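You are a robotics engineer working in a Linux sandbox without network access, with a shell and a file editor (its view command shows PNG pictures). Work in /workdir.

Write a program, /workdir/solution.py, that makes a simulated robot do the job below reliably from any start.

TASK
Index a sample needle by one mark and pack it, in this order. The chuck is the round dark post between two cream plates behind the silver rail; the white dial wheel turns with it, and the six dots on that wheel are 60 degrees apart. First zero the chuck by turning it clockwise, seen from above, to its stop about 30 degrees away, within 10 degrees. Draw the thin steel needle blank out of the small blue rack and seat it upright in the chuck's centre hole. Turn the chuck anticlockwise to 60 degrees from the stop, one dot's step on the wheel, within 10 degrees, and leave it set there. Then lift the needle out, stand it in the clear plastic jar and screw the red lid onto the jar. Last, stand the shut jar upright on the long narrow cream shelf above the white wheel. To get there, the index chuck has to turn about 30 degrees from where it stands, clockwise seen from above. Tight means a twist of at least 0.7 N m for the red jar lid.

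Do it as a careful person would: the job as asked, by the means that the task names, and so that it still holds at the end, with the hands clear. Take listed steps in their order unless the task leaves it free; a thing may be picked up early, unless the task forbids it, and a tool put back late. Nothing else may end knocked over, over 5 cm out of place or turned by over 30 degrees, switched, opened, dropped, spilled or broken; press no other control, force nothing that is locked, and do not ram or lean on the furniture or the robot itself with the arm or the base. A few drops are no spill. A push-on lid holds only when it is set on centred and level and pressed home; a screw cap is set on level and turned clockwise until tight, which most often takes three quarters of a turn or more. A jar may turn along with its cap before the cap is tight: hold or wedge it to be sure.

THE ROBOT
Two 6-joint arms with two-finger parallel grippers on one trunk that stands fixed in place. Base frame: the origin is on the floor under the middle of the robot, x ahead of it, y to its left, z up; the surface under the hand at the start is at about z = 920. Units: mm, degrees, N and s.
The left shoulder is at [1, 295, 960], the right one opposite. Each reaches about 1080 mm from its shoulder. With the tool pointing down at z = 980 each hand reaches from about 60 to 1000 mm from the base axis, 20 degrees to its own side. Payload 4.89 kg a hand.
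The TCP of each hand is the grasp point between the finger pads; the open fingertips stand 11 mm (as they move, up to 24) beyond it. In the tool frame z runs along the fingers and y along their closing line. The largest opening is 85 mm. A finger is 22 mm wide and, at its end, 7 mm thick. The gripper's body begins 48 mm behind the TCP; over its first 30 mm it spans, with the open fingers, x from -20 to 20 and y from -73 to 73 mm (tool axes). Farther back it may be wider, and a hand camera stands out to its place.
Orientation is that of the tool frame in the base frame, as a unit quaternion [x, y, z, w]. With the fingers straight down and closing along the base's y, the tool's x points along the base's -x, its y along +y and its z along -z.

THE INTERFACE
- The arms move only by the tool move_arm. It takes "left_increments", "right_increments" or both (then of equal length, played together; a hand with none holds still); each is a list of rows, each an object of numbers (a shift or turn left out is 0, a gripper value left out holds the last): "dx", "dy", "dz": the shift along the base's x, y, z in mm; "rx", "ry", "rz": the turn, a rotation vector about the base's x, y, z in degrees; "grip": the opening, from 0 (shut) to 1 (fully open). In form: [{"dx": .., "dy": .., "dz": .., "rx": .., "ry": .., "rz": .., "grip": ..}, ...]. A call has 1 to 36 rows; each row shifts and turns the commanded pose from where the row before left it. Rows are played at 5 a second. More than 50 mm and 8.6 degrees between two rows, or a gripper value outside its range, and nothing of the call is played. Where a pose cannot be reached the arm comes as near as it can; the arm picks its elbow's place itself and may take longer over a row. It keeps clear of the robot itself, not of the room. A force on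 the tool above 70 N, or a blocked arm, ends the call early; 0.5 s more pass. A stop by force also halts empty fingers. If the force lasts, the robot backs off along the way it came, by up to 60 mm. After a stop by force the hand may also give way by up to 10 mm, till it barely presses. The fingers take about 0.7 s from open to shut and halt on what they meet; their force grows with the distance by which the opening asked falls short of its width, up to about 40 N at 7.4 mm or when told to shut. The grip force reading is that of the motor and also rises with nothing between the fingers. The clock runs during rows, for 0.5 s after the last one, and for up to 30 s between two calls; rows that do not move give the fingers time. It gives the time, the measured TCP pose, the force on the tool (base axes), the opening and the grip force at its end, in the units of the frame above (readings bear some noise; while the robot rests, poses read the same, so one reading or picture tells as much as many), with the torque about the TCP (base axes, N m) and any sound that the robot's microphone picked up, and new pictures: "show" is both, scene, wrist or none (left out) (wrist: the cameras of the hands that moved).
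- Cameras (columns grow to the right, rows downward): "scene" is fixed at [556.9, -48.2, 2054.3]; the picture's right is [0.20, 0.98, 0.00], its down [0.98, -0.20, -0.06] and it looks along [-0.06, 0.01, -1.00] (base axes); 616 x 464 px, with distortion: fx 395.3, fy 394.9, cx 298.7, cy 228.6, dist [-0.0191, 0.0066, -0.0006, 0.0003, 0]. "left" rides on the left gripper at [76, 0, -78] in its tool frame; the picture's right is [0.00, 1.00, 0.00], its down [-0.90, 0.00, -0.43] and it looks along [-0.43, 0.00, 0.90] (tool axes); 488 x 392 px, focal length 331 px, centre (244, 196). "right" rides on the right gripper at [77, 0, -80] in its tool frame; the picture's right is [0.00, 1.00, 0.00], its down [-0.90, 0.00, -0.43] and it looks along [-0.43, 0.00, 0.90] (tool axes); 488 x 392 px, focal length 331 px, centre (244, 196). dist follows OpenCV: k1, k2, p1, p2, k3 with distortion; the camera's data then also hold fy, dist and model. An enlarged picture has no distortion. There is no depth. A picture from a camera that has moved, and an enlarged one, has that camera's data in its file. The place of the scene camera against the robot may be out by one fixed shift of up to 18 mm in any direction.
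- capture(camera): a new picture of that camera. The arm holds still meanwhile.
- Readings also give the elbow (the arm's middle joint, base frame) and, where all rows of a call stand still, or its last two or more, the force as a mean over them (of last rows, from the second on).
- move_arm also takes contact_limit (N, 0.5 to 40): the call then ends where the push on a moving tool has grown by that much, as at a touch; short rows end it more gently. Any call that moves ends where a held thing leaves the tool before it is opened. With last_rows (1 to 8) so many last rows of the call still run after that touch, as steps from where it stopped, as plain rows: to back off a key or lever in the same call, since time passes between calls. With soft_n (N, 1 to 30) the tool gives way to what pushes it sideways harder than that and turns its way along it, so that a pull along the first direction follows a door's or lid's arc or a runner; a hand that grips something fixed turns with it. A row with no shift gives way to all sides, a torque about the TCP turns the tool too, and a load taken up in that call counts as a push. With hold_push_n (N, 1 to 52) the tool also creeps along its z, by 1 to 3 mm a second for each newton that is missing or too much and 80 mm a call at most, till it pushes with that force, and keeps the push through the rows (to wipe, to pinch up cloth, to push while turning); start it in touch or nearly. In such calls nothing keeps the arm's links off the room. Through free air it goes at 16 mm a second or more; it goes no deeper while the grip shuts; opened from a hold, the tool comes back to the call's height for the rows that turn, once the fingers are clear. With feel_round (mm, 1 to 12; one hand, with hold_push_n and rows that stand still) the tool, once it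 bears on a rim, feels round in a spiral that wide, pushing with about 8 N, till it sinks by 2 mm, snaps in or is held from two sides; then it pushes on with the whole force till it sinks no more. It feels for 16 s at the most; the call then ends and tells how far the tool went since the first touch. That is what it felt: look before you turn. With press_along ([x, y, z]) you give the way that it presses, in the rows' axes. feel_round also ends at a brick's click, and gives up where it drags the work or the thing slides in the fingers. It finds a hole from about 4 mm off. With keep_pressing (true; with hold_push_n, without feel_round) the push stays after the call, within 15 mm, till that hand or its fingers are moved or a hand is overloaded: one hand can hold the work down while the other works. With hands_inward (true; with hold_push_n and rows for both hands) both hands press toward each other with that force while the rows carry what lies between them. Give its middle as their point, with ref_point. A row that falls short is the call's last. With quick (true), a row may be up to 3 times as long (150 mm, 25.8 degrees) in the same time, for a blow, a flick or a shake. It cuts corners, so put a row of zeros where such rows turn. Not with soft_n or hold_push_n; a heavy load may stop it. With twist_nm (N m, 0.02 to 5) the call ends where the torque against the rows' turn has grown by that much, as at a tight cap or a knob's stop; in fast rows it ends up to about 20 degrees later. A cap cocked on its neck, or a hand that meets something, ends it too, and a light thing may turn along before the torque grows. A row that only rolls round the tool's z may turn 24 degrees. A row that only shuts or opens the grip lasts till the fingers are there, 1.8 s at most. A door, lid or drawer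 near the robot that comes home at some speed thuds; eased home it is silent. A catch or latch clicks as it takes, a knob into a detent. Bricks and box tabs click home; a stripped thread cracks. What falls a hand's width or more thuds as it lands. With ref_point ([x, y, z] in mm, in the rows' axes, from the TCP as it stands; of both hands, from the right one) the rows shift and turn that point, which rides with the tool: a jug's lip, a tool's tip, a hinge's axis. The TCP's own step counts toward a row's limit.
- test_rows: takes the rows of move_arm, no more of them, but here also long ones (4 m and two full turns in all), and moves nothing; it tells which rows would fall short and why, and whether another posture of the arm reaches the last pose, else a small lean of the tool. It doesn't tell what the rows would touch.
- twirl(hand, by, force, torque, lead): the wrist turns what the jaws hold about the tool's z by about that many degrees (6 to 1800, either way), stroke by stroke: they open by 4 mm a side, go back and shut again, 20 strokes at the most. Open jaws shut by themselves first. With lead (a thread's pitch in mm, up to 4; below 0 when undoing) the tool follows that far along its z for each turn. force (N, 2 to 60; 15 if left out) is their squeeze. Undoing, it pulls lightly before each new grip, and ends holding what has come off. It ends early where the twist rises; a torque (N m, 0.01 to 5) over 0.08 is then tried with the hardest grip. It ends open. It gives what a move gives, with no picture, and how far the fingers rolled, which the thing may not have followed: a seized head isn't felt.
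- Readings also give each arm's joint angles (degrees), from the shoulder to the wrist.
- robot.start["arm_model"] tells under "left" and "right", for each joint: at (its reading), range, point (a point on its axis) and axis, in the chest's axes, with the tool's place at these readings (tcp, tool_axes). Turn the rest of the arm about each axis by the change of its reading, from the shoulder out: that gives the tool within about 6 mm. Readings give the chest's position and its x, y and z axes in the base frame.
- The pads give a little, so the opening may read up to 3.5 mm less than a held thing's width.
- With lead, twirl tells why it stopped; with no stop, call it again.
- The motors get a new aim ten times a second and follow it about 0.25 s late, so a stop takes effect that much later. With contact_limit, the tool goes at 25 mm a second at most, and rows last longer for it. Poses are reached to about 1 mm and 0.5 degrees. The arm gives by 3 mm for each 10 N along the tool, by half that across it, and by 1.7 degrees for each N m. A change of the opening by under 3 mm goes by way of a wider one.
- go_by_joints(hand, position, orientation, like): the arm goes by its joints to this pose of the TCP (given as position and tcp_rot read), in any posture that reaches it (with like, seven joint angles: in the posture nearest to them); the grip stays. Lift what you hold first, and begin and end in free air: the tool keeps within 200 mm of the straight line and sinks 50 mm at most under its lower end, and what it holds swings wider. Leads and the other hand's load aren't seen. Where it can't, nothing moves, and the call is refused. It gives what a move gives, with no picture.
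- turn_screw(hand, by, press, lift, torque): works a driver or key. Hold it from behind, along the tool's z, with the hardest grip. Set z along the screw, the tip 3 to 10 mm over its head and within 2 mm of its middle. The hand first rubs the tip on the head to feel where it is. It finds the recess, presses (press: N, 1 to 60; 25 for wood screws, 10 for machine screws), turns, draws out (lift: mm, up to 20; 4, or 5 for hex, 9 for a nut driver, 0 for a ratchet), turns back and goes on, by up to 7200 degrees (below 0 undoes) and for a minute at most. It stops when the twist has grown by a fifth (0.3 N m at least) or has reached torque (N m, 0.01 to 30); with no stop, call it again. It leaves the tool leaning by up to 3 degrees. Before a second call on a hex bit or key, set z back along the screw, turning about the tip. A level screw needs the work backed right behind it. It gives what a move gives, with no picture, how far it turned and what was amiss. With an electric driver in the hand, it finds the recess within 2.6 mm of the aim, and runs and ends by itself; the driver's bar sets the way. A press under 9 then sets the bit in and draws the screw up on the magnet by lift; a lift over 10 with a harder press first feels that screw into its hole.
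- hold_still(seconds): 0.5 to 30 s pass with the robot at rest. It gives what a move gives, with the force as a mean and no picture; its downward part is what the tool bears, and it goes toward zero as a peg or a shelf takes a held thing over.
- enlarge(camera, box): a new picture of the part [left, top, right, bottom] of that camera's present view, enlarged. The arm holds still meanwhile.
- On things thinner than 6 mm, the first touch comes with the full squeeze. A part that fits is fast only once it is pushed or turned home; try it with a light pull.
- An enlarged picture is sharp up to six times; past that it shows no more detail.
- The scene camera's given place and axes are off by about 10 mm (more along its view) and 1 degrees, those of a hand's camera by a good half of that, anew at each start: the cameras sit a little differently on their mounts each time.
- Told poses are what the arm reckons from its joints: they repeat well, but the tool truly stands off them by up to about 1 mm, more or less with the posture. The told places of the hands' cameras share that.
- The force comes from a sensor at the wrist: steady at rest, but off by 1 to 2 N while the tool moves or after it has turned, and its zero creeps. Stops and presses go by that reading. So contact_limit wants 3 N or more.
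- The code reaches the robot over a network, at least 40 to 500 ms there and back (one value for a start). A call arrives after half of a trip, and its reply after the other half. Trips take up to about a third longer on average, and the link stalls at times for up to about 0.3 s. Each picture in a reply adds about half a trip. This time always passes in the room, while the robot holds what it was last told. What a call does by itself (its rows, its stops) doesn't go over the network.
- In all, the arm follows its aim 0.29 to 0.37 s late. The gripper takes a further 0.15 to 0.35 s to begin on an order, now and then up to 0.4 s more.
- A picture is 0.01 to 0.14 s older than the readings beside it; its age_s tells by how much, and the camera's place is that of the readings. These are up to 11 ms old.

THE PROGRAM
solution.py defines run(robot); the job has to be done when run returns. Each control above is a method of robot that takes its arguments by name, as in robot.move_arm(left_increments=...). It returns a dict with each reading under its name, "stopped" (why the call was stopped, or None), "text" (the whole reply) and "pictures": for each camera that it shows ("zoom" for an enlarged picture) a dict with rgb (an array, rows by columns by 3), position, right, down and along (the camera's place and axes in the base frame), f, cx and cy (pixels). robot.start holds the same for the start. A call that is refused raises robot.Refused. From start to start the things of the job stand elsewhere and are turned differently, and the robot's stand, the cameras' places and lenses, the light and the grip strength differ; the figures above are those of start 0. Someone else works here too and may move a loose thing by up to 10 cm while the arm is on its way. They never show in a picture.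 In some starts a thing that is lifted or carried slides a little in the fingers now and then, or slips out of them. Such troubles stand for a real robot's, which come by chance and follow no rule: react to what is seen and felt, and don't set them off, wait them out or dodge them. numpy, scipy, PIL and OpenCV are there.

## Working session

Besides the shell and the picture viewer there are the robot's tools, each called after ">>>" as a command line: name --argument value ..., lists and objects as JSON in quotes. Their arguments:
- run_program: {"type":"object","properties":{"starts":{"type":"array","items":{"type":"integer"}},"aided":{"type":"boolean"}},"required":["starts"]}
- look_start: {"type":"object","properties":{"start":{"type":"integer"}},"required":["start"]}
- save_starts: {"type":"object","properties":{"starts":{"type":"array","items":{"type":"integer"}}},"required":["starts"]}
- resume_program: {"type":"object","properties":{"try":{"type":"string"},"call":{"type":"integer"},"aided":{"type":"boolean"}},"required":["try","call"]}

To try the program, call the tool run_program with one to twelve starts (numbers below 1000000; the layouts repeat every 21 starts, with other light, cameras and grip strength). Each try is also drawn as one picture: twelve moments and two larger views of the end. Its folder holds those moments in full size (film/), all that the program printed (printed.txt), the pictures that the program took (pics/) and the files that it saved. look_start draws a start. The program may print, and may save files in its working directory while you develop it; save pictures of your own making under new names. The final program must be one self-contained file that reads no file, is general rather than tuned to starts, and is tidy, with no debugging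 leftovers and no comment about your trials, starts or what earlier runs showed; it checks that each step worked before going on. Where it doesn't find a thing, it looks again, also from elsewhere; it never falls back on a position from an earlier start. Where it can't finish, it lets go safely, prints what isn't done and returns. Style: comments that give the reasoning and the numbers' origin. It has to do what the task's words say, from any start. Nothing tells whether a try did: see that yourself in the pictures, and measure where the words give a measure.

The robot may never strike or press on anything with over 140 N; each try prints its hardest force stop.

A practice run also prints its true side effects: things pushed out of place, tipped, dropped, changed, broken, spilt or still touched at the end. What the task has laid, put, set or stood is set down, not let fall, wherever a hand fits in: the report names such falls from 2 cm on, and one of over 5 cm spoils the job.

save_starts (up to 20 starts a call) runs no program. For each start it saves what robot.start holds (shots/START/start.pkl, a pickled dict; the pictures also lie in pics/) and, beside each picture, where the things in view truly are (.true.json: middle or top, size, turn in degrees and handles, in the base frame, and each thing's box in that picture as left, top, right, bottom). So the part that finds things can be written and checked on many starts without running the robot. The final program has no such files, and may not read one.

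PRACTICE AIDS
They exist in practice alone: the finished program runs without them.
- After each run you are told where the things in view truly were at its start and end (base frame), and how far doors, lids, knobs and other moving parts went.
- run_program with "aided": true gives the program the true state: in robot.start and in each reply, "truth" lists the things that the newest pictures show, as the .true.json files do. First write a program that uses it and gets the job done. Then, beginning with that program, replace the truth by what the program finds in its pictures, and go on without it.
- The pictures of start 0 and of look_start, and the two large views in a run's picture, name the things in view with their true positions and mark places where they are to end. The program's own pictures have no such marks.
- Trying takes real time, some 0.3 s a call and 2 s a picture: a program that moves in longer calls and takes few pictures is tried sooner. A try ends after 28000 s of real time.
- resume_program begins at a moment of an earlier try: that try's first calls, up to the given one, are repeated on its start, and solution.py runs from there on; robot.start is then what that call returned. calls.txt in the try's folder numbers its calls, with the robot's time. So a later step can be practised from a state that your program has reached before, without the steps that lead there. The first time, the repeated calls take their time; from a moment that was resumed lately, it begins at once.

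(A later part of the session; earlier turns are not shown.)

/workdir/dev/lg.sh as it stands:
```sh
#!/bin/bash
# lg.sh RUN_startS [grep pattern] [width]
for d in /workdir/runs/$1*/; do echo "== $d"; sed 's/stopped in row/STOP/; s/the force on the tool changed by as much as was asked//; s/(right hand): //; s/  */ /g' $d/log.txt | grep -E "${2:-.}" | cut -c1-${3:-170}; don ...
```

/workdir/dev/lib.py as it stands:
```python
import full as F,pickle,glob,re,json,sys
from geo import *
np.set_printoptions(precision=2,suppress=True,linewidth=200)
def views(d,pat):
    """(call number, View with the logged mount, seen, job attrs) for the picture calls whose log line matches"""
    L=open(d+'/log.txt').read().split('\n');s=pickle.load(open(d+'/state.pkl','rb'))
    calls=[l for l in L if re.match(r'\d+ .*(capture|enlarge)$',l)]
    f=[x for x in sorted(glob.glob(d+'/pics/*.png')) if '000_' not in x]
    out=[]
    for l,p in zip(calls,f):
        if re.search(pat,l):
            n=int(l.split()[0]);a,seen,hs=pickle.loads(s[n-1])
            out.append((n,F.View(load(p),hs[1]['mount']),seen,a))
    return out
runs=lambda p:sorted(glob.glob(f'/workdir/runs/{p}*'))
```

View /workdir/dev/m.png

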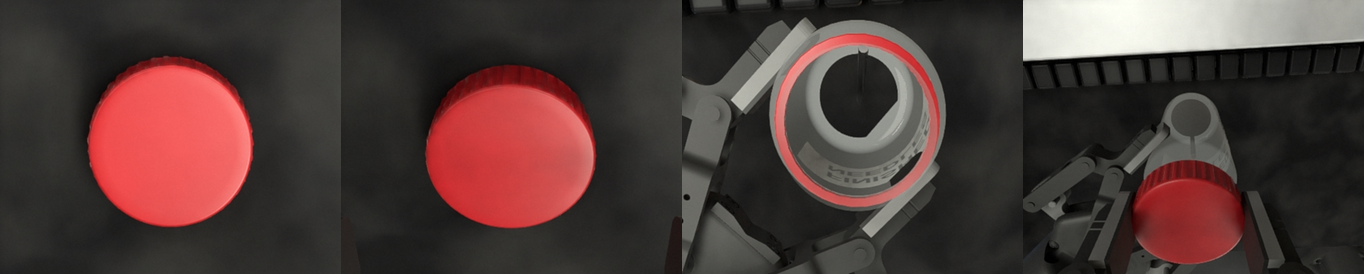

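>>> run_program --starts '[10511,10513,10514,10515,10517,10519,10520,12600,12603,12608,12611,12614]'

```text
start 10511: the program ran to its end; ended at 497 s after 256 calls; force stops 0; side effects: none; picture: runs/060_start10511/film.png
truly, at the start (base frame, mm): index chuck middle [685.0, -133.0, 1006.0], turned to 30.0 degrees (shut 0.0, open 240.0); needle blank middle [440.0, 149.0, 986.0], turned -90.0 degrees; index chuck bore top [685.0, -133.0, 1000.0], turned -60.0 degrees; needle jar middle [401.0, -229.0, 994.0], turned 21.0 degrees; narrow feed shelf top [800.0, 10.0, 1078.0], turned -90.0 degrees; needle pallet middle [711.0, -322.0, 1196.0], turned -90.0 degrees; needle pallet middle [710.0, -321.0, 1176.0], turned -91.0 degrees; needle pallet middle [711.0, -323.0, 1155.0], turned -90.0 degrees; needle pallet middle [710.0, -322.0, 1135.0], turned -90.0 degrees; needle pallet middle [711.0, -321.0, 1114.0], turned -91.0 degrees; needle pallet middle [710.0, -323.0, 1094.0], turned -90.0 degrees; needle pallet middle [711.0, -322.0, 1073.0], turned -90.0 degrees; blue needle rack middle [477.0, 150.0, 942.0], turned 0.0 degrees; needle pallet middle [710.0, -321.0, 1053.0], turned -91.0 degrees; needle pallet middle [711.0, -323.0, 1033.0], turned -90.0 degrees; needle pallet middle [710.0, -322.0, 1012.0], turned -90.0 degrees
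truly, at the end (base frame, mm): index chuck middle [685.0, -133.0, 1006.0], turned to 62.1 degrees (shut 0.0, open 240.0); needle blank middle [804.0, 30.0, 1141.0], turned -155.0 degrees; index chuck bore top [685.0, -133.0, 1000.0], turned -28.0 degrees; needle jar middle [798.0, 21.0, 1152.0], turned 122.0 degrees; banded card pack middle [402.0, 345.0, 957.0], turned -90.0 degrees; blue needle rack middle [477.0, 150.0, 942.0], turned 0.0 degrees; card holder middle [400.0, 345.0, 950.0], turned -90.0 degrees; red jar lid middle [798.0, 21.0, 1222.0], turned -93.0 degrees; white index wheel middle [654.0, 68.0, 975.0], turned to 62.1 degrees (shut 0.0, open 240.0)
truly, parts that move: index chuck turns from 0 (shut) to 240 (open) degrees: 30 at the start, 0.6 to 62.1 on the way, 62.1 at the end; white index wheel turns from 0 (shut) to 240 (open) degrees: 30 at the start, 0.6 to 62.1 on the way, 62.1 at the end

start 10513: the program ran to its end; ended at 362 s after 185 calls; force stops 0; side effects: none; picture: runs/060_start10513/film.png
truly, at the start (base frame, mm): index chuck middle [685.0, -133.0, 1006.0], turned to 30.0 degrees (shut 0.0, open 240.0); needle blank middle [366.0, 117.0, 986.0], turned -90.0 degrees; index chuck bore top [685.0, -133.0, 1000.0], turned -60.0 degrees; needle jar middle [359.0, 29.0, 994.0], turned -105.0 degrees; narrow feed shelf top [800.0, 10.0, 1078.0], turned -90.0 degrees; blue needle rack middle [400.0, 119.0, 942.0], turned 0.0 degrees; red jar lid middle [380.0, -150.0, 927.0], turned -90.0 degrees; banded card pack middle [402.0, 345.0, 957.0], turned -90.0 degrees; card holder middle [400.0, 345.0, 950.0], turned -90.0 degrees; needle pallet middle [711.0, -322.0, 1196.0], turned -90.0 degrees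; needle pallet middle [711.0, -321.0, 1114.0], turned -91.0 degrees; white index wheel middle [654.0, 68.0, 975.0], turned to 30.0 degrees (shut 0.0, open 240.0); needle pallet middle [710.0, -323.0, 1094.0], turned -90.0 degrees; needle pallet middle [711.0, -322.0, 1073.0], turned -90.0 degrees
truly, at the end (base frame, mm): index chuck middle [685.0, -133.0, 1006.0], turned to 61.9 degrees (shut 0.0, open 240.0); needle blank middle [790.0, 15.0, 1141.0], turned -10.0 degrees; index chuck bore top [685.0, -133.0, 1000.0], turned -28.0 degrees; needle jar middle [799.0, 22.0, 1152.0], turned -55.0 degrees; narrow feed shelf top [800.0, 10.0, 1078.0], turned -90.0 degrees; blue needle rack middle [401.0, 118.0, 942.0], turned 1.0 degrees; banded card pack middle [402.0, 345.0, 957.0], turned -90.0 degrees; card holder middle [400.0, 345.0, 950.0], turned -90.0 degrees; red jar lid middle [799.0, 22.0, 1222.0], turned -104.0 degrees; white index wheel middle [654.0, 68.0, 975.0], turned to 61.9 degrees (shut 0.0, open 240.0)
truly, parts that move: index chuck turns from 0 (shut) to 240 (open) degrees: 30 at the start, 0.6 to 61.9 on the way, 61.9 at the end; white index wheel turns from 0 (shut) to 240 (open) degrees: 30 at the start, 0.6 to 61.9 on the way, 61.9 at the end

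start 10514: the program ran to its end; ended at 314 s after 173 calls; force stops 0; side effects: none; picture: runs/060_start10514/film.png
truly, at the start (base frame, mm): index chuck middle [685.0, -133.0, 1006.0], turned to 30.0 degrees (shut 0.0, open 240.0); needle blank middle [440.0, 148.0, 986.0], turned -90.0 degrees; index chuck bore top [685.0, -133.0, 1000.0], turned -60.0 degrees; needle jar middle [452.0, -60.0, 994.0], turned 2.0 degrees; narrow feed shelf top [800.0, 10.0, 1078.0], turned -90.0 degrees; blue needle rack middle [474.0, 150.0, 942.0], turned 0.0 degrees; red jar lid middle [380.0, -150.0, 927.0], turned -90.0 degrees; white index wheel middle [654.0, 68.0, 975.0], turned to 30.0 degrees (shut 0.0, open 240.0); needle pallet middle [711.0, -322.0, 1196.0], turned -90.0 degrees; banded card pack middle [402.0, 345.0, 957.0], turned -90.0 degrees; needle pallet middle [710.0, -321.0, 1176.0], turned -91.0 degrees; needle pallet middle [711.0, -323.0, 1155.0], turned -90.0 degrees; card holder middle [400.0, 345.0, 950.0], turned -90.0 degrees; needle pallet middle [710.0, -322.0, 1135.0], turned -90.0 degrees; needle pallet middle [711.0, -321.0, 1114.0], turned -91.0 degrees
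truly, at the end (base frame, mm): index chuck middle [685.0, -133.0, 1006.0], turned to 61.8 degrees (shut 0.0, open 240.0); needle blank middle [811.0, 18.0, 1141.0], turned 4.0 degrees; index chuck bore top [685.0, -133.0, 1000.0], turned -28.0 degrees; needle jar middle [799.0, 23.0, 1152.0], turned 66.0 degrees; narrow feed shelf top [800.0, 10.0, 1078.0], turned -90.0 degrees; banded card pack middle [402.0, 345.0, 957.0], turned -90.0 degrees; blue needle rack middle [475.0, 149.0, 942.0], turned 1.0 degrees; card holder middle [400.0, 345.0, 950.0], turned -90.0 degrees; red jar lid middle [799.0, 23.0, 1222.0], turned -99.0 degrees; white index wheel middle [654.0, 68.0, 975.0], turned to 61.8 degrees (shut 0.0, open 240.0)
truly, parts that move: index chuck turns from 0 (shut) to 240 (open) degrees: 30 at the start, 0.5 to 61.8 on the way, 61.8 at the end; white index wheel turns from 0 (shut) to 240 (open) degrees: 30 at the start, 0.5 to 61.8 on the way, 61.8 at the end

start 10515: the program ran to its end; ended at 348 s after 187 calls; force stops 0; side effects: none; picture: runs/060_start10515/film.png
truly, at the start (base frame, mm): index chuck middle [685.0, -133.0, 1006.0], turned to 30.0 degrees (shut 0.0, open 240.0); needle blank middle [366.0, 116.0, 986.0], turned -90.0 degrees; index chuck bore top [685.0, -133.0, 1000.0], turned -60.0 degrees; needle jar middle [311.0, 25.0, 994.0], turned 172.0 degrees; narrow feed shelf top [800.0, 10.0, 1078.0], turned -90.0 degrees; needle pallet middle [711.0, -322.0, 1196.0], turned -90.0 degrees; needle pallet middle [710.0, -321.0, 1176.0], turned -91.0 degrees; needle pallet middle [711.0, -323.0, 1155.0], turned -90.0 degrees; blue needle rack middle [400.0, 118.0, 942.0], turned 0.0 degrees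; needle pallet middle [710.0, -322.0, 1135.0], turned -90.0 degrees; needle pallet middle [711.0, -321.0, 1114.0], turned -91.0 degrees; red jar lid middle [380.0, -150.0, 927.0], turned -90.0 degrees; needle pallet middle [710.0, -323.0, 1094.0], turned -90.0 degrees; needle pallet middle [711.0, -322.0, 1073.0], turned -90.0 degrees; needle pallet middle [710.0, -321.0, 1053.0], turned -91.0 degrees; needle pallet middle [711.0, -323.0, 1033.0], turned -90.0 degrees
truly, at the end (base frame, mm): index chuck middle [685.0, -133.0, 1006.0], turned to 60.3 degrees (shut 0.0, open 240.0); needle blank middle [790.0, 14.0, 1141.0], turned -8.0 degrees; index chuck bore top [685.0, -133.0, 1000.0], turned -30.0 degrees; needle jar middle [798.0, 22.0, 1152.0], turned -139.0 degrees; narrow feed shelf top [800.0, 10.0, 1078.0], turned -90.0 degrees; blue needle rack middle [400.0, 118.0, 942.0], turned 0.0 degrees; banded card pack middle [402.0, 345.0, 957.0], turned -90.0 degrees; card holder middle [400.0, 345.0, 950.0], turned -90.0 degrees; red jar lid middle [798.0, 22.0, 1222.0], turned -107.0 degrees; white index wheel middle [654.0, 68.0, 975.0], turned to 60.3 degrees (shut 0.0, open 240.0)
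truly, parts that move: index chuck turns from 0 (shut) to 240 (open) degrees: 30 at the start, 0.1 to 60.3 on the way, 60.3 at the end; white index wheel turns from 0 (shut) to 240 (open) degrees: 30 at the start, 0.1 to 60.3 on the way, 60.3 at the end

start 10517: the program ran to its end; ended at 444 s after 248 calls; force stops 0; side effects: none; picture: runs/060_start10517/film.png
truly, at the start (base frame, mm): index chuck middle [685.0, -133.0, 1006.0], turned to 30.0 degrees (shut 0.0, open 240.0); needle blank middle [366.0, 105.0, 986.0], turned -90.0 degrees; index chuck bore top [685.0, -133.0, 1000.0], turned -60.0 degrees; needle jar middle [464.0, -107.0, 994.0], turned -134.0 degrees; narrow feed shelf top [800.0, 10.0, 1078.0], turned -90.0 degrees; needle pallet middle [711.0, -322.0, 1196.0], turned -90.0 degrees; needle pallet middle [710.0, -321.0, 1176.0], turned -91.0 degrees; blue needle rack middle [400.0, 107.0, 942.0], turned 0.0 degrees; needle pallet middle [710.0, -322.0, 1135.0], turned -90.0 degrees; needle pallet middle [711.0, -321.0, 1114.0], turned -91.0 degrees; red jar lid middle [380.0, -150.0, 927.0], turned -90.0 degrees; needle pallet middle [710.0, -323.0, 1094.0], turned -90.0 degrees; needle pallet middle [711.0, -322.0, 1073.0], turned -90.0 degrees; needle pallet middle [710.0, -321.0, 1053.0], turned -91.0 degrees; banded card pack middle [402.0, 345.0, 957.0], turned -90.0 degrees; needle pallet middle [711.0, -323.0, 1033.0], turned -90.0 degrees
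truly, at the end (base frame, mm): index chuck middle [685.0, -133.0, 1006.0], turned to 60.7 degrees (shut 0.0, open 240.0); needle blank middle [794.0, 21.0, 1137.0], turned 174.0 degrees; index chuck bore top [685.0, -133.0, 1000.0], turned -29.0 degrees; needle jar middle [796.0, 21.0, 1152.0], turned -56.0 degrees; narrow feed shelf top [800.0, 10.0, 1078.0], turned -90.0 degrees; blue needle rack middle [400.0, 106.0, 942.0], turned 0.0 degrees; banded card pack middle [402.0, 345.0, 957.0], turned -90.0 degrees; card holder middle [400.0, 345.0, 950.0], turned -90.0 degrees; red jar lid middle [796.0, 21.0, 1222.0], turned -77.0 degrees; white index wheel middle [654.0, 68.0, 975.0], turned to 60.7 degrees (shut 0.0, open 240.0)
truly, parts that move: index chuck turns from 0 (shut) to 240 (open) degrees: 30 at the start, 0.4 to 60.7 on the way, 60.7 at the end; white index wheel turns from 0 (shut) to 240 (open) degrees: 30 at the start, 0.4 to 60.7 on the way, 60.7 at the end

start 10519: the program ran to its end; ended at 382 s after 213 calls; force stops 0; side effects: none; picture: runs/060_start10519/film.png
truly, at the start (base frame, mm): index chuck middle [685.0, -133.0, 1006.0], turned to 30.0 degrees (shut 0.0, open 240.0); needle blank middle [366.0, 196.0, 986.0], turned -90.0 degrees; index chuck bore top [685.0, -133.0, 1000.0], turned -60.0 degrees; needle jar middle [309.0, 92.0, 994.0], turned -171.0 degrees; narrow feed shelf top [800.0, 10.0, 1078.0], turned -90.0 degrees; red jar lid middle [380.0, -150.0, 927.0], turned -90.0 degrees; blue needle rack middle [400.0, 198.0, 942.0], turned 0.0 degrees; needle pallet middle [710.0, -321.0, 1176.0], turned -91.0 degrees; needle pallet middle [711.0, -323.0, 1155.0], turned -90.0 degrees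; banded card pack middle [402.0, 345.0, 957.0], turned -90.0 degrees; needle pallet middle [710.0, -322.0, 1135.0], turned -90.0 degrees; needle pallet middle [711.0, -321.0, 1114.0], turned -91.0 degrees; card holder middle [400.0, 345.0, 950.0], turned -90.0 degrees; needle pallet middle [710.0, -323.0, 1094.0], turned -90.0 degrees; needle pallet middle [711.0, -322.0, 1073.0], turned -90.0 degrees; white index wheel middle [654.0, 68.0, 975.0], turned to 30.0 degrees (shut 0.0, open 240.0)
truly, at the end (base frame, mm): index chuck middle [685.0, -133.0, 1006.0], turned to 61.3 degrees (shut 0.0, open 240.0); needle blank middle [807.0, 31.0, 1141.0], turned -20.0 degrees; index chuck bore top [685.0, -133.0, 1000.0], turned -29.0 degrees; needle jar middle [800.0, 23.0, 1152.0], turned -130.0 degrees; narrow feed shelf top [800.0, 10.0, 1078.0], turned -90.0 degrees; banded card pack middle [402.0, 345.0, 957.0], turned -90.0 degrees; blue needle rack middle [401.0, 196.0, 942.0], turned 1.0 degrees; card holder middle [400.0, 345.0, 950.0], turned -90.0 degrees; red jar lid middle [800.0, 23.0, 1222.0], turned -117.0 degrees; white index wheel middle [654.0, 68.0, 975.0], turned to 61.3 degrees (shut 0.0, open 240.0)
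truly, parts that move: index chuck turns from 0 (shut) to 240 (open) degrees: 30 at the start, 0.3 to 61.3 on the way, 61.3 at the end; white index wheel turns from 0 (shut) to 240 (open) degrees: 30 at the start, 0.3 to 61.3 on the way, 61.3 at the end

start 10520: the program ran to its end; ended at 319 s after 178 calls; force stops 0; side effects: none; picture: runs/060_start10520/film.png
truly, at the start (base frame, mm): index chuck middle [685.0, -133.0, 1006.0], turned to 30.0 degrees (shut 0.0, open 240.0); needle blank middle [366.0, 186.0, 986.0], turned -90.0 degrees; index chuck bore top [685.0, -133.0, 1000.0], turned -60.0 degrees; needle jar middle [467.0, 100.0, 994.0], turned -12.0 degrees; narrow feed shelf top [800.0, 10.0, 1078.0], turned -90.0 degrees; blue needle rack middle [400.0, 188.0, 942.0], turned 0.0 degrees; banded card pack middle [402.0, 345.0, 957.0], turned -90.0 degrees; card holder middle [400.0, 345.0, 950.0], turned -90.0 degrees; red jar lid middle [380.0, -150.0, 927.0], turned -90.0 degrees; needle pallet middle [711.0, -322.0, 1196.0], turned -90.0 degrees; needle pallet middle [710.0, -321.0, 1176.0], turned -91.0 degrees; needle pallet middle [711.0, -323.0, 1155.0], turned -90.0 degrees; white index wheel middle [654.0, 68.0, 975.0], turned to 30.0 degrees (shut 0.0, open 240.0); needle pallet middle [710.0, -322.0, 1135.0], turned -90.0 degrees; needle pallet middle [711.0, -321.0, 1114.0], turned -91.0 degrees
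truly, at the end (base frame, mm): index chuck middle [685.0, -133.0, 1006.0], turned to 60.3 degrees (shut 0.0, open 240.0); needle blank middle [789.0, 29.0, 1141.0], turned 72.0 degrees; index chuck bore top [685.0, -133.0, 1000.0], turned -30.0 degrees; needle jar middle [799.0, 22.0, 1152.0], turned 29.0 degrees; narrow feed shelf top [800.0, 10.0, 1078.0], turned -90.0 degrees; banded card pack middle [402.0, 345.0, 957.0], turned -90.0 degrees; blue needle rack middle [401.0, 187.0, 942.0], turned 1.0 degrees; card holder middle [400.0, 345.0, 950.0], turned -90.0 degrees; red jar lid middle [799.0, 22.0, 1222.0], turned -109.0 degrees; white index wheel middle [654.0, 68.0, 975.0], turned to 60.3 degrees (shut 0.0, open 240.0)
truly, parts that move: index chuck turns from 0 (shut) to 240 (open) degrees: 30 at the start, 0.2 to 60.3 on the way, 60.3 at the end; white index wheel turns from 0 (shut) to 240 (open) degrees: 30 at the start, 0.2 to 60.3 on the way, 60.3 at the end

start 12600: the program ran to its end; ended at 341 s after 174 calls; force stops 0; side effects: none; picture: runs/060_start12600/film.png
truly, at the start (base frame, mm): index chuck middle [685.0, -183.0, 1006.0], turned to 30.0 degrees (shut 0.0, open 240.0); needle blank middle [366.0, 167.0, 986.0], turned -90.0 degrees; index chuck bore top [685.0, -183.0, 1000.0], turned -60.0 degrees; needle jar middle [459.0, 0.0, 994.0], turned 25.0 degrees; narrow feed shelf top [800.0, -40.0, 1078.0], turned -90.0 degrees; blue needle rack middle [400.0, 169.0, 942.0], turned 0.0 degrees; banded card pack middle [402.0, 295.0, 957.0], turned -90.0 degrees; red jar lid middle [380.0, -200.0, 927.0], turned -90.0 degrees; card holder middle [400.0, 295.0, 950.0], turned -90.0 degrees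; white index wheel middle [654.0, 18.0, 975.0], turned to 30.0 degrees (shut 0.0, open 240.0); needle pallet middle [711.0, -372.0, 1196.0], turned -90.0 degrees; needle pallet middle [710.0, -371.0, 1176.0], turned -90.0 degrees; needle pallet middle [711.0, -373.0, 1155.0], turned -89.0 degrees; needle pallet middle [710.0, -372.0, 1135.0], turned -90.0 degrees
truly, at the end (base frame, mm): index chuck middle [685.0, -183.0, 1006.0], turned to 61.0 degrees (shut 0.0, open 240.0); needle blank middle [806.0, -35.0, 1141.0], turned 87.0 degrees; index chuck bore top [685.0, -183.0, 1000.0], turned -29.0 degrees; needle jar middle [800.0, -27.0, 1152.0], turned 79.0 degrees; narrow feed shelf top [800.0, -40.0, 1078.0], turned -90.0 degrees; blue needle rack middle [401.0, 169.0, 942.0], turned 0.0 degrees; banded card pack middle [402.0, 295.0, 957.0], turned -90.0 degrees; red jar lid middle [800.0, -27.0, 1222.0], turned -105.0 degrees; white index wheel middle [654.0, 18.0, 975.0], turned to 61.0 degrees (shut 0.0, open 240.0); card holder middle [400.0, 295.0, 950.0], turned -90.0 degrees
truly, parts that move: index chuck turns from 0 (shut) to 240 (open) degrees: 30 at the start, 0.3 to 61 on the way, 61 at the end; white index wheel turns from 0 (shut) to 240 (open) degrees: 30 at the start, 0.3 to 61 on the way, 61 at the end

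start 12603: the program ran to its end; ended at 352 s after 199 calls; force stops 0; side effects: none; picture: runs/060_start12603/film.png
truly, at the start (base frame, mm): index chuck middle [685.0, -183.0, 1006.0], turned to 30.0 degrees (shut 0.0, open 240.0); needle blank middle [415.0, 98.0, 986.0], turned -90.0 degrees; index chuck bore top [685.0, -183.0, 1000.0], turned -60.0 degrees; needle jar middle [334.0, -26.0, 994.0], turned 120.0 degrees; narrow feed shelf top [800.0, -40.0, 1078.0], turned -90.0 degrees; needle pallet middle [711.0, -372.0, 1196.0], turned -90.0 degrees; needle pallet middle [710.0, -371.0, 1176.0], turned -91.0 degrees; red jar lid middle [380.0, -200.0, 927.0], turned -90.0 degrees; needle pallet middle [710.0, -372.0, 1135.0], turned -90.0 degrees; needle pallet middle [711.0, -371.0, 1114.0], turned -91.0 degrees; blue needle rack middle [449.0, 100.0, 942.0], turned 0.0 degrees; needle pallet middle [710.0, -373.0, 1094.0], turned -90.0 degrees; needle pallet middle [711.0, -372.0, 1073.0], turned -90.0 degrees; needle pallet middle [710.0, -371.0, 1053.0], turned -91.0 degrees; needle pallet middle [711.0, -373.0, 1033.0], turned -90.0 degrees; banded card pack middle [402.0, 295.0, 957.0], turned -90.0 degrees
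truly, at the end (base frame, mm): index chuck middle [685.0, -183.0, 1006.0], turned to 61.1 degrees (shut 0.0, open 240.0); needle blank middle [807.0, -23.0, 1137.0], turned -34.0 degrees; index chuck bore top [685.0, -183.0, 1000.0], turned -29.0 degrees; needle jar middle [803.0, -27.0, 1152.0], turned 151.0 degrees; narrow feed shelf top [800.0, -40.0, 1078.0], turned -90.0 degrees; blue needle rack middle [450.0, 99.0, 942.0], turned 1.0 degrees; banded card pack middle [402.0, 295.0, 957.0], turned -90.0 degrees; white index wheel middle [654.0, 18.0, 975.0], turned to 61.1 degrees (shut 0.0, open 240.0); red jar lid middle [803.0, -27.0, 1222.0], turned -113.0 degrees; card holder middle [400.0, 295.0, 950.0], turned -90.0 degrees
truly, parts that move: index chuck turns from 0 (shut) to 240 (open) degrees: 30 at the start, 0.2 to 61.1 on the way, 61.1 at the end; white index wheel turns from 0 (shut) to 240 (open) degrees: 30 at the start, 0.2 to 61.1 on the way, 61.1 at the end

start 12608: the program ran to its end; ended at 374 s after 175 calls; force stops 0; side effects: none; picture: runs/060_start12608/film.png
truly, at the start (base frame, mm): index chuck middle [685.0, -133.0, 1006.0], turned to 30.0 degrees (shut 0.0, open 240.0); needle blank middle [401.0, 148.0, 986.0], turned -90.0 degrees; index chuck bore top [685.0, -133.0, 1000.0], turned -60.0 degrees; needle jar middle [460.0, 18.0, 994.0], turned 148.0 degrees; narrow feed shelf top [800.0, 10.0, 1078.0], turned -90.0 degrees; blue needle rack middle [435.0, 150.0, 942.0], turned 0.0 degrees; red jar lid middle [380.0, -150.0, 927.0], turned -90.0 degrees; banded card pack middle [402.0, 345.0, 957.0], turned -90.0 degrees; needle pallet middle [711.0, -322.0, 1196.0], turned -90.0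 degrees; needle pallet middle [710.0, -321.0, 1176.0], turned -91.0 degrees; needle pallet middle [711.0, -323.0, 1155.0], turned -90.0 degrees; card holder middle [400.0, 345.0, 950.0], turned -90.0 degrees; white index wheel middle [654.0, 68.0, 975.0], turned to 30.0 degrees (shut 0.0, open 240.0); needle pallet middle [710.0, -322.0, 1135.0], turned -90.0 degrees; needle pallet middle [711.0, -321.0, 1114.0], turned -91.0 degrees; needle pallet middle [710.0, -323.0, 1094.0], turned -90.0 degrees
truly, at the end (base frame, mm): index chuck middle [685.0, -133.0, 1006.0], turned to 61.6 degrees (shut 0.0, open 240.0); needle blank middle [805.0, 30.0, 1141.0], turned -2.0 degrees; index chuck bore top [685.0, -133.0, 1000.0], turned -28.0 degrees; needle jar middle [799.0, 21.0, 1152.0], turned -157.0 degrees; narrow feed shelf top [800.0, 10.0, 1078.0], turned -90.0 degrees; banded card pack middle [402.0, 345.0, 957.0], turned -90.0 degrees; blue needle rack middle [435.0, 150.0, 942.0], turned 0.0 degrees; card holder middle [400.0, 345.0, 950.0], turned -90.0 degrees; red jar lid middle [799.0, 21.0, 1222.0], turned -115.0 degrees; white index wheel middle [654.0, 68.0, 975.0], turned to 61.6 degrees (shut 0.0, open 240.0)
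truly, parts that move: index chuck turns from 0 (shut) to 240 (open) degrees: 30 at the start, 0.4 to 61.6 on the way, 61.6 at the end; white index wheel turns from 0 (shut) to 240 (open) degrees: 30 at the start, 0.4 to 61.6 on the way, 61.6 at the end

start 12611: the program ran to its end; ended at 354 s after 190 calls; force stops 0; side effects: none; picture: runs/060_start12611/film.png
truly, at the start (base frame, mm): index chuck middle [685.0, -133.0, 1006.0], turned to 30.0 degrees (shut 0.0, open 240.0); needle blank middle [440.0, 149.0, 986.0], turned -90.0 degrees; index chuck bore top [685.0, -133.0, 1000.0], turned -60.0 degrees; needle jar middle [401.0, -229.0, 994.0], turned 21.0 degrees; narrow feed shelf top [800.0, 10.0, 1078.0], turned -90.0 degrees; needle pallet middle [711.0, -322.0, 1196.0], turned -90.0 degrees; needle pallet middle [710.0, -321.0, 1176.0], turned -91.0 degrees; needle pallet middle [711.0, -323.0, 1155.0], turned -90.0 degrees; needle pallet middle [710.0, -322.0, 1135.0], turned -90.0 degrees; needle pallet middle [711.0, -321.0, 1114.0], turned -91.0 degrees; red jar lid middle [380.0, -150.0, 927.0], turned -90.0 degrees; blue needle rack middle [477.0, 150.0, 942.0], turned 0.0 degrees; needle pallet middle [710.0, -323.0, 1094.0], turned -90.0 degrees; needle pallet middle [711.0, -322.0, 1073.0], turned -90.0 degrees; needle pallet middle [710.0, -321.0, 1053.0], turned -91.0 degrees; needle pallet middle [711.0, -323.0, 1033.0], turned -90.0 degrees
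truly, at the end (base frame, mm): index chuck middle [685.0, -133.0, 1006.0], turned to 59.7 degrees (shut 0.0, open 240.0); needle blank middle [787.0, 19.0, 1141.0], turned 34.0 degrees; index chuck bore top [685.0, -133.0, 1000.0], turned -30.0 degrees; needle jar middle [798.0, 23.0, 1152.0], turned 113.0 degrees; banded card pack middle [402.0, 345.0, 957.0], turned -90.0 degrees; blue needle rack middle [477.0, 150.0, 942.0], turned 0.0 degrees; card holder middle [400.0, 345.0, 950.0], turned -90.0 degrees; red jar lid middle [798.0, 23.0, 1222.0], turned -100.0 degrees; white index wheel middle [654.0, 68.0, 975.0], turned to 59.7 degrees (shut 0.0, open 240.0)
truly, parts that move: index chuck turns from 0 (shut) to 240 (open) degrees: 30 at the start, 0.1 to 59.7 on the way, 59.7 at the end; white index wheel turns from 0 (shut) to 240 (open) degrees: 30 at the start, 0.1 to 59.7 on the way, 59.7 at the end

start 12614: the program ran to its end; ended at 343 s after 191 calls; force stops 0; side effects: none; picture: runs/060_start12614/film.png
truly, at the start (base frame, mm): index chuck middle [685.0, -133.0, 1006.0], turned to 30.0 degrees (shut 0.0, open 240.0); needle blank middle [440.0, 148.0, 986.0], turned -90.0 degrees; index chuck bore top [685.0, -133.0, 1000.0], turned -60.0 degrees; needle jar middle [452.0, -60.0, 994.0], turned 2.0 degrees; narrow feed shelf top [800.0, 10.0, 1078.0], turned -90.0 degrees; needle pallet middle [711.0, -322.0, 1196.0], turned -90.0 degrees; needle pallet middle [710.0, -321.0, 1176.0], turned -91.0 degrees; blue needle rack middle [474.0, 150.0, 942.0], turned 0.0 degrees; needle pallet middle [711.0, -323.0, 1155.0], turned -90.0 degrees; needle pallet middle [710.0, -322.0, 1135.0], turned -90.0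 degrees; needle pallet middle [711.0, -321.0, 1114.0], turned -91.0 degrees; needle pallet middle [710.0, -323.0, 1094.0], turned -90.0 degrees; red jar lid middle [380.0, -150.0, 927.0], turned -90.0 degrees; banded card pack middle [402.0, 345.0, 957.0], turned -90.0 degrees; needle pallet middle [711.0, -322.0, 1073.0], turned -90.0 degrees; card holder middle [400.0, 345.0, 950.0], turned -90.0 degrees
truly, at the end (base frame, mm): index chuck middle [685.0, -133.0, 1006.0], turned to 61.0 degrees (shut 0.0, open 240.0); needle blank middle [792.0, 27.0, 1141.0], turned 1.0 degrees; index chuck bore top [685.0, -133.0, 1000.0], turned -29.0 degrees; needle jar middle [801.0, 21.0, 1152.0], turned 62.0 degrees; narrow feed shelf top [800.0, 10.0, 1078.0], turned -90.0 degrees; banded card pack middle [402.0, 345.0, 957.0], turned -90.0 degrees; blue needle rack middle [474.0, 150.0, 942.0], turned 0.0 degrees; card holder middle [400.0, 345.0, 950.0], turned -90.0 degrees; red jar lid middle [801.0, 21.0, 1222.0], turned -117.0 degrees; white index wheel middle [654.0, 68.0, 975.0], turned to 61.0 degrees (shut 0.0, open 240.0)
truly, parts that move: index chuck turns from 0 (shut) to 240 (open) degrees: 30 at the start, 0.2 to 61 on the way, 61 at the end; white index wheel turns from 0 (shut) to 240 (open) degrees: 30 at the start, 0.2 to 61 on the way, 61 at the end
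```

```bash
cd /workdir/dev; ./lg.sh 060 'TROUBLE|thud|crack' 170; python3 margins.py 060
```

```text
== /workdir/runs/060_start10511/
49 81.8s push_needle_in>sight_tip r [ 518.6 -109.8 1229.7] F[ 0.3 0. -1.1] Mz 0.0 o0.0 j6 16 STOP 10 the held thing left the tool {'heard': 'thud, thud'}
!!! TROUBLE what the right hand held has slipped out
== /workdir/runs/060_start10513/
== /workdir/runs/060_start10514/
== /workdir/runs/060_start10515/
== /workdir/runs/060_start10517/
193 329.8s shelve_jar r [ 483.8 -76.5 1223.7] F[0.2 0.4 0.4] Mz -0.05 o0.0 j6 91 STOP 7 the held thing left the tool {'heard': 'thud'}
!!! TROUBLE what the right hand held has slipped out
!!! TROUBLE the thing is not to be seen
== /workdir/runs/060_start10519/
!!! TROUBLE what the right hand held has slipped out
== /workdir/runs/060_start10520/
== /workdir/runs/060_start12600/
== /workdir/runs/060_start12603/
!!! TROUBLE what the right hand held has slipped out
!!! TROUBLE what the right hand held has slipped out
== /workdir/runs/060_start12608/
== /workdir/runs/060_start12611/
== /workdir/runs/060_start12614/
!!! TROUBLE what the right hand held has slipped out
10511 mount 8 0.15 needle 0.37 screws 0.29 push 1 dark [0.84] lidover [1. 1.] sink [-8.8] twist 5 1.03 {}
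10513 mount 8 0.16 needle 0.40 screws 0.29 push 1 dark [1.0] lidover [1. 1.] sink [-8.5] twist 5 1.02 {}
10514 mount 8 0.18 needle 0.52 screws 0.29 push 1 dark [0.98] lidover [1. 1.] sink [-8.7] twist 5 1.01 {}
10515 mount 8 0.12 needle 0.52 screws 0.34 push 1 dark [0.63] lidover [1. 1.] sink [-8.7] twist 5 1.05 {}
10517 mount 8 0.13 needle 0.49 screws 0.30 push 1 dark [0.05, 1.02] lidover [1. 1. 1.] sink [0.1] twist 16 1.04 {'shut_jar': 5}
10519 mount 8 0.17 needle 0.47 screws 0.30 push 1 dark [0.05, 0.94] lidover [1. 1.] sink [-9.6] twist 7 1.07 {}
10520 mount 8 0.21 needle 0.44 screws 0.31 push 1 dark [0.07, 0.97] lidover [1. 1.] sink [0.3] twist 7 1.02 {}
12600 mount 8 0.26 needle 0.48 screws 0.33 push 1 dark [1.02] lidover [1. 1.] sink [-8.2] twist 5 1.05 {}
12603 mount 8 0.23 needle 0.44 screws 0.28 push 1 dark [0.71] lidover [1. 1. 1.] sink [-8.6] twist 6 1.05 {}
12608 mount 8 0.21 needle 0.53 screws 0.33 push 1 dark [0.33, 1.02] lidover [1. 1.] sink [-8.6] twist 5 1.06 {}
12611 mount 8 0.26 needle 0.45 screws 0.30 push 1 dark [0.07, 0.91] lidover [1. 1.] sink [-8.6] twist 8 1.06 {}
12614 mount 8 0.27 needle 0.45 screws 0.31 push 1 dark [0.08, 0.77] lidover [1. 1.] sink [-8.4] twist 7 1.05 {}
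```

```bash
cd /workdir/dev && cat mk.sh && ./mk.sh final && wc -l ../solution.py && awk 'length>120' ../solution.py | wc -l && grep -n -i -E "start [0-9]|trial|debug|open\(|imwrite|pickle|truth|run [0-9]|earlier|TODO" ../solution.py; python -m pyflakes ../solution.py 2>&1 | head
```

```text
#!/bin/bash
cd /workdir/dev; cat p1_vision.py p2_hand.py p3_job.py > full.py
if [ "$1" = final ]; then cp full.py ../solution.py; else cat full.py p9_shim.py $1 > ../solution.py; fi
python3 -c "import ast;ast.parse(open('/workdir/solution.py').read())"; python3 -m pyflakes full.py 2>/dev/null; wc -l full.py
1424 full.py
1424 ../solution.py
1
python3.13: No module named pyflakes
```

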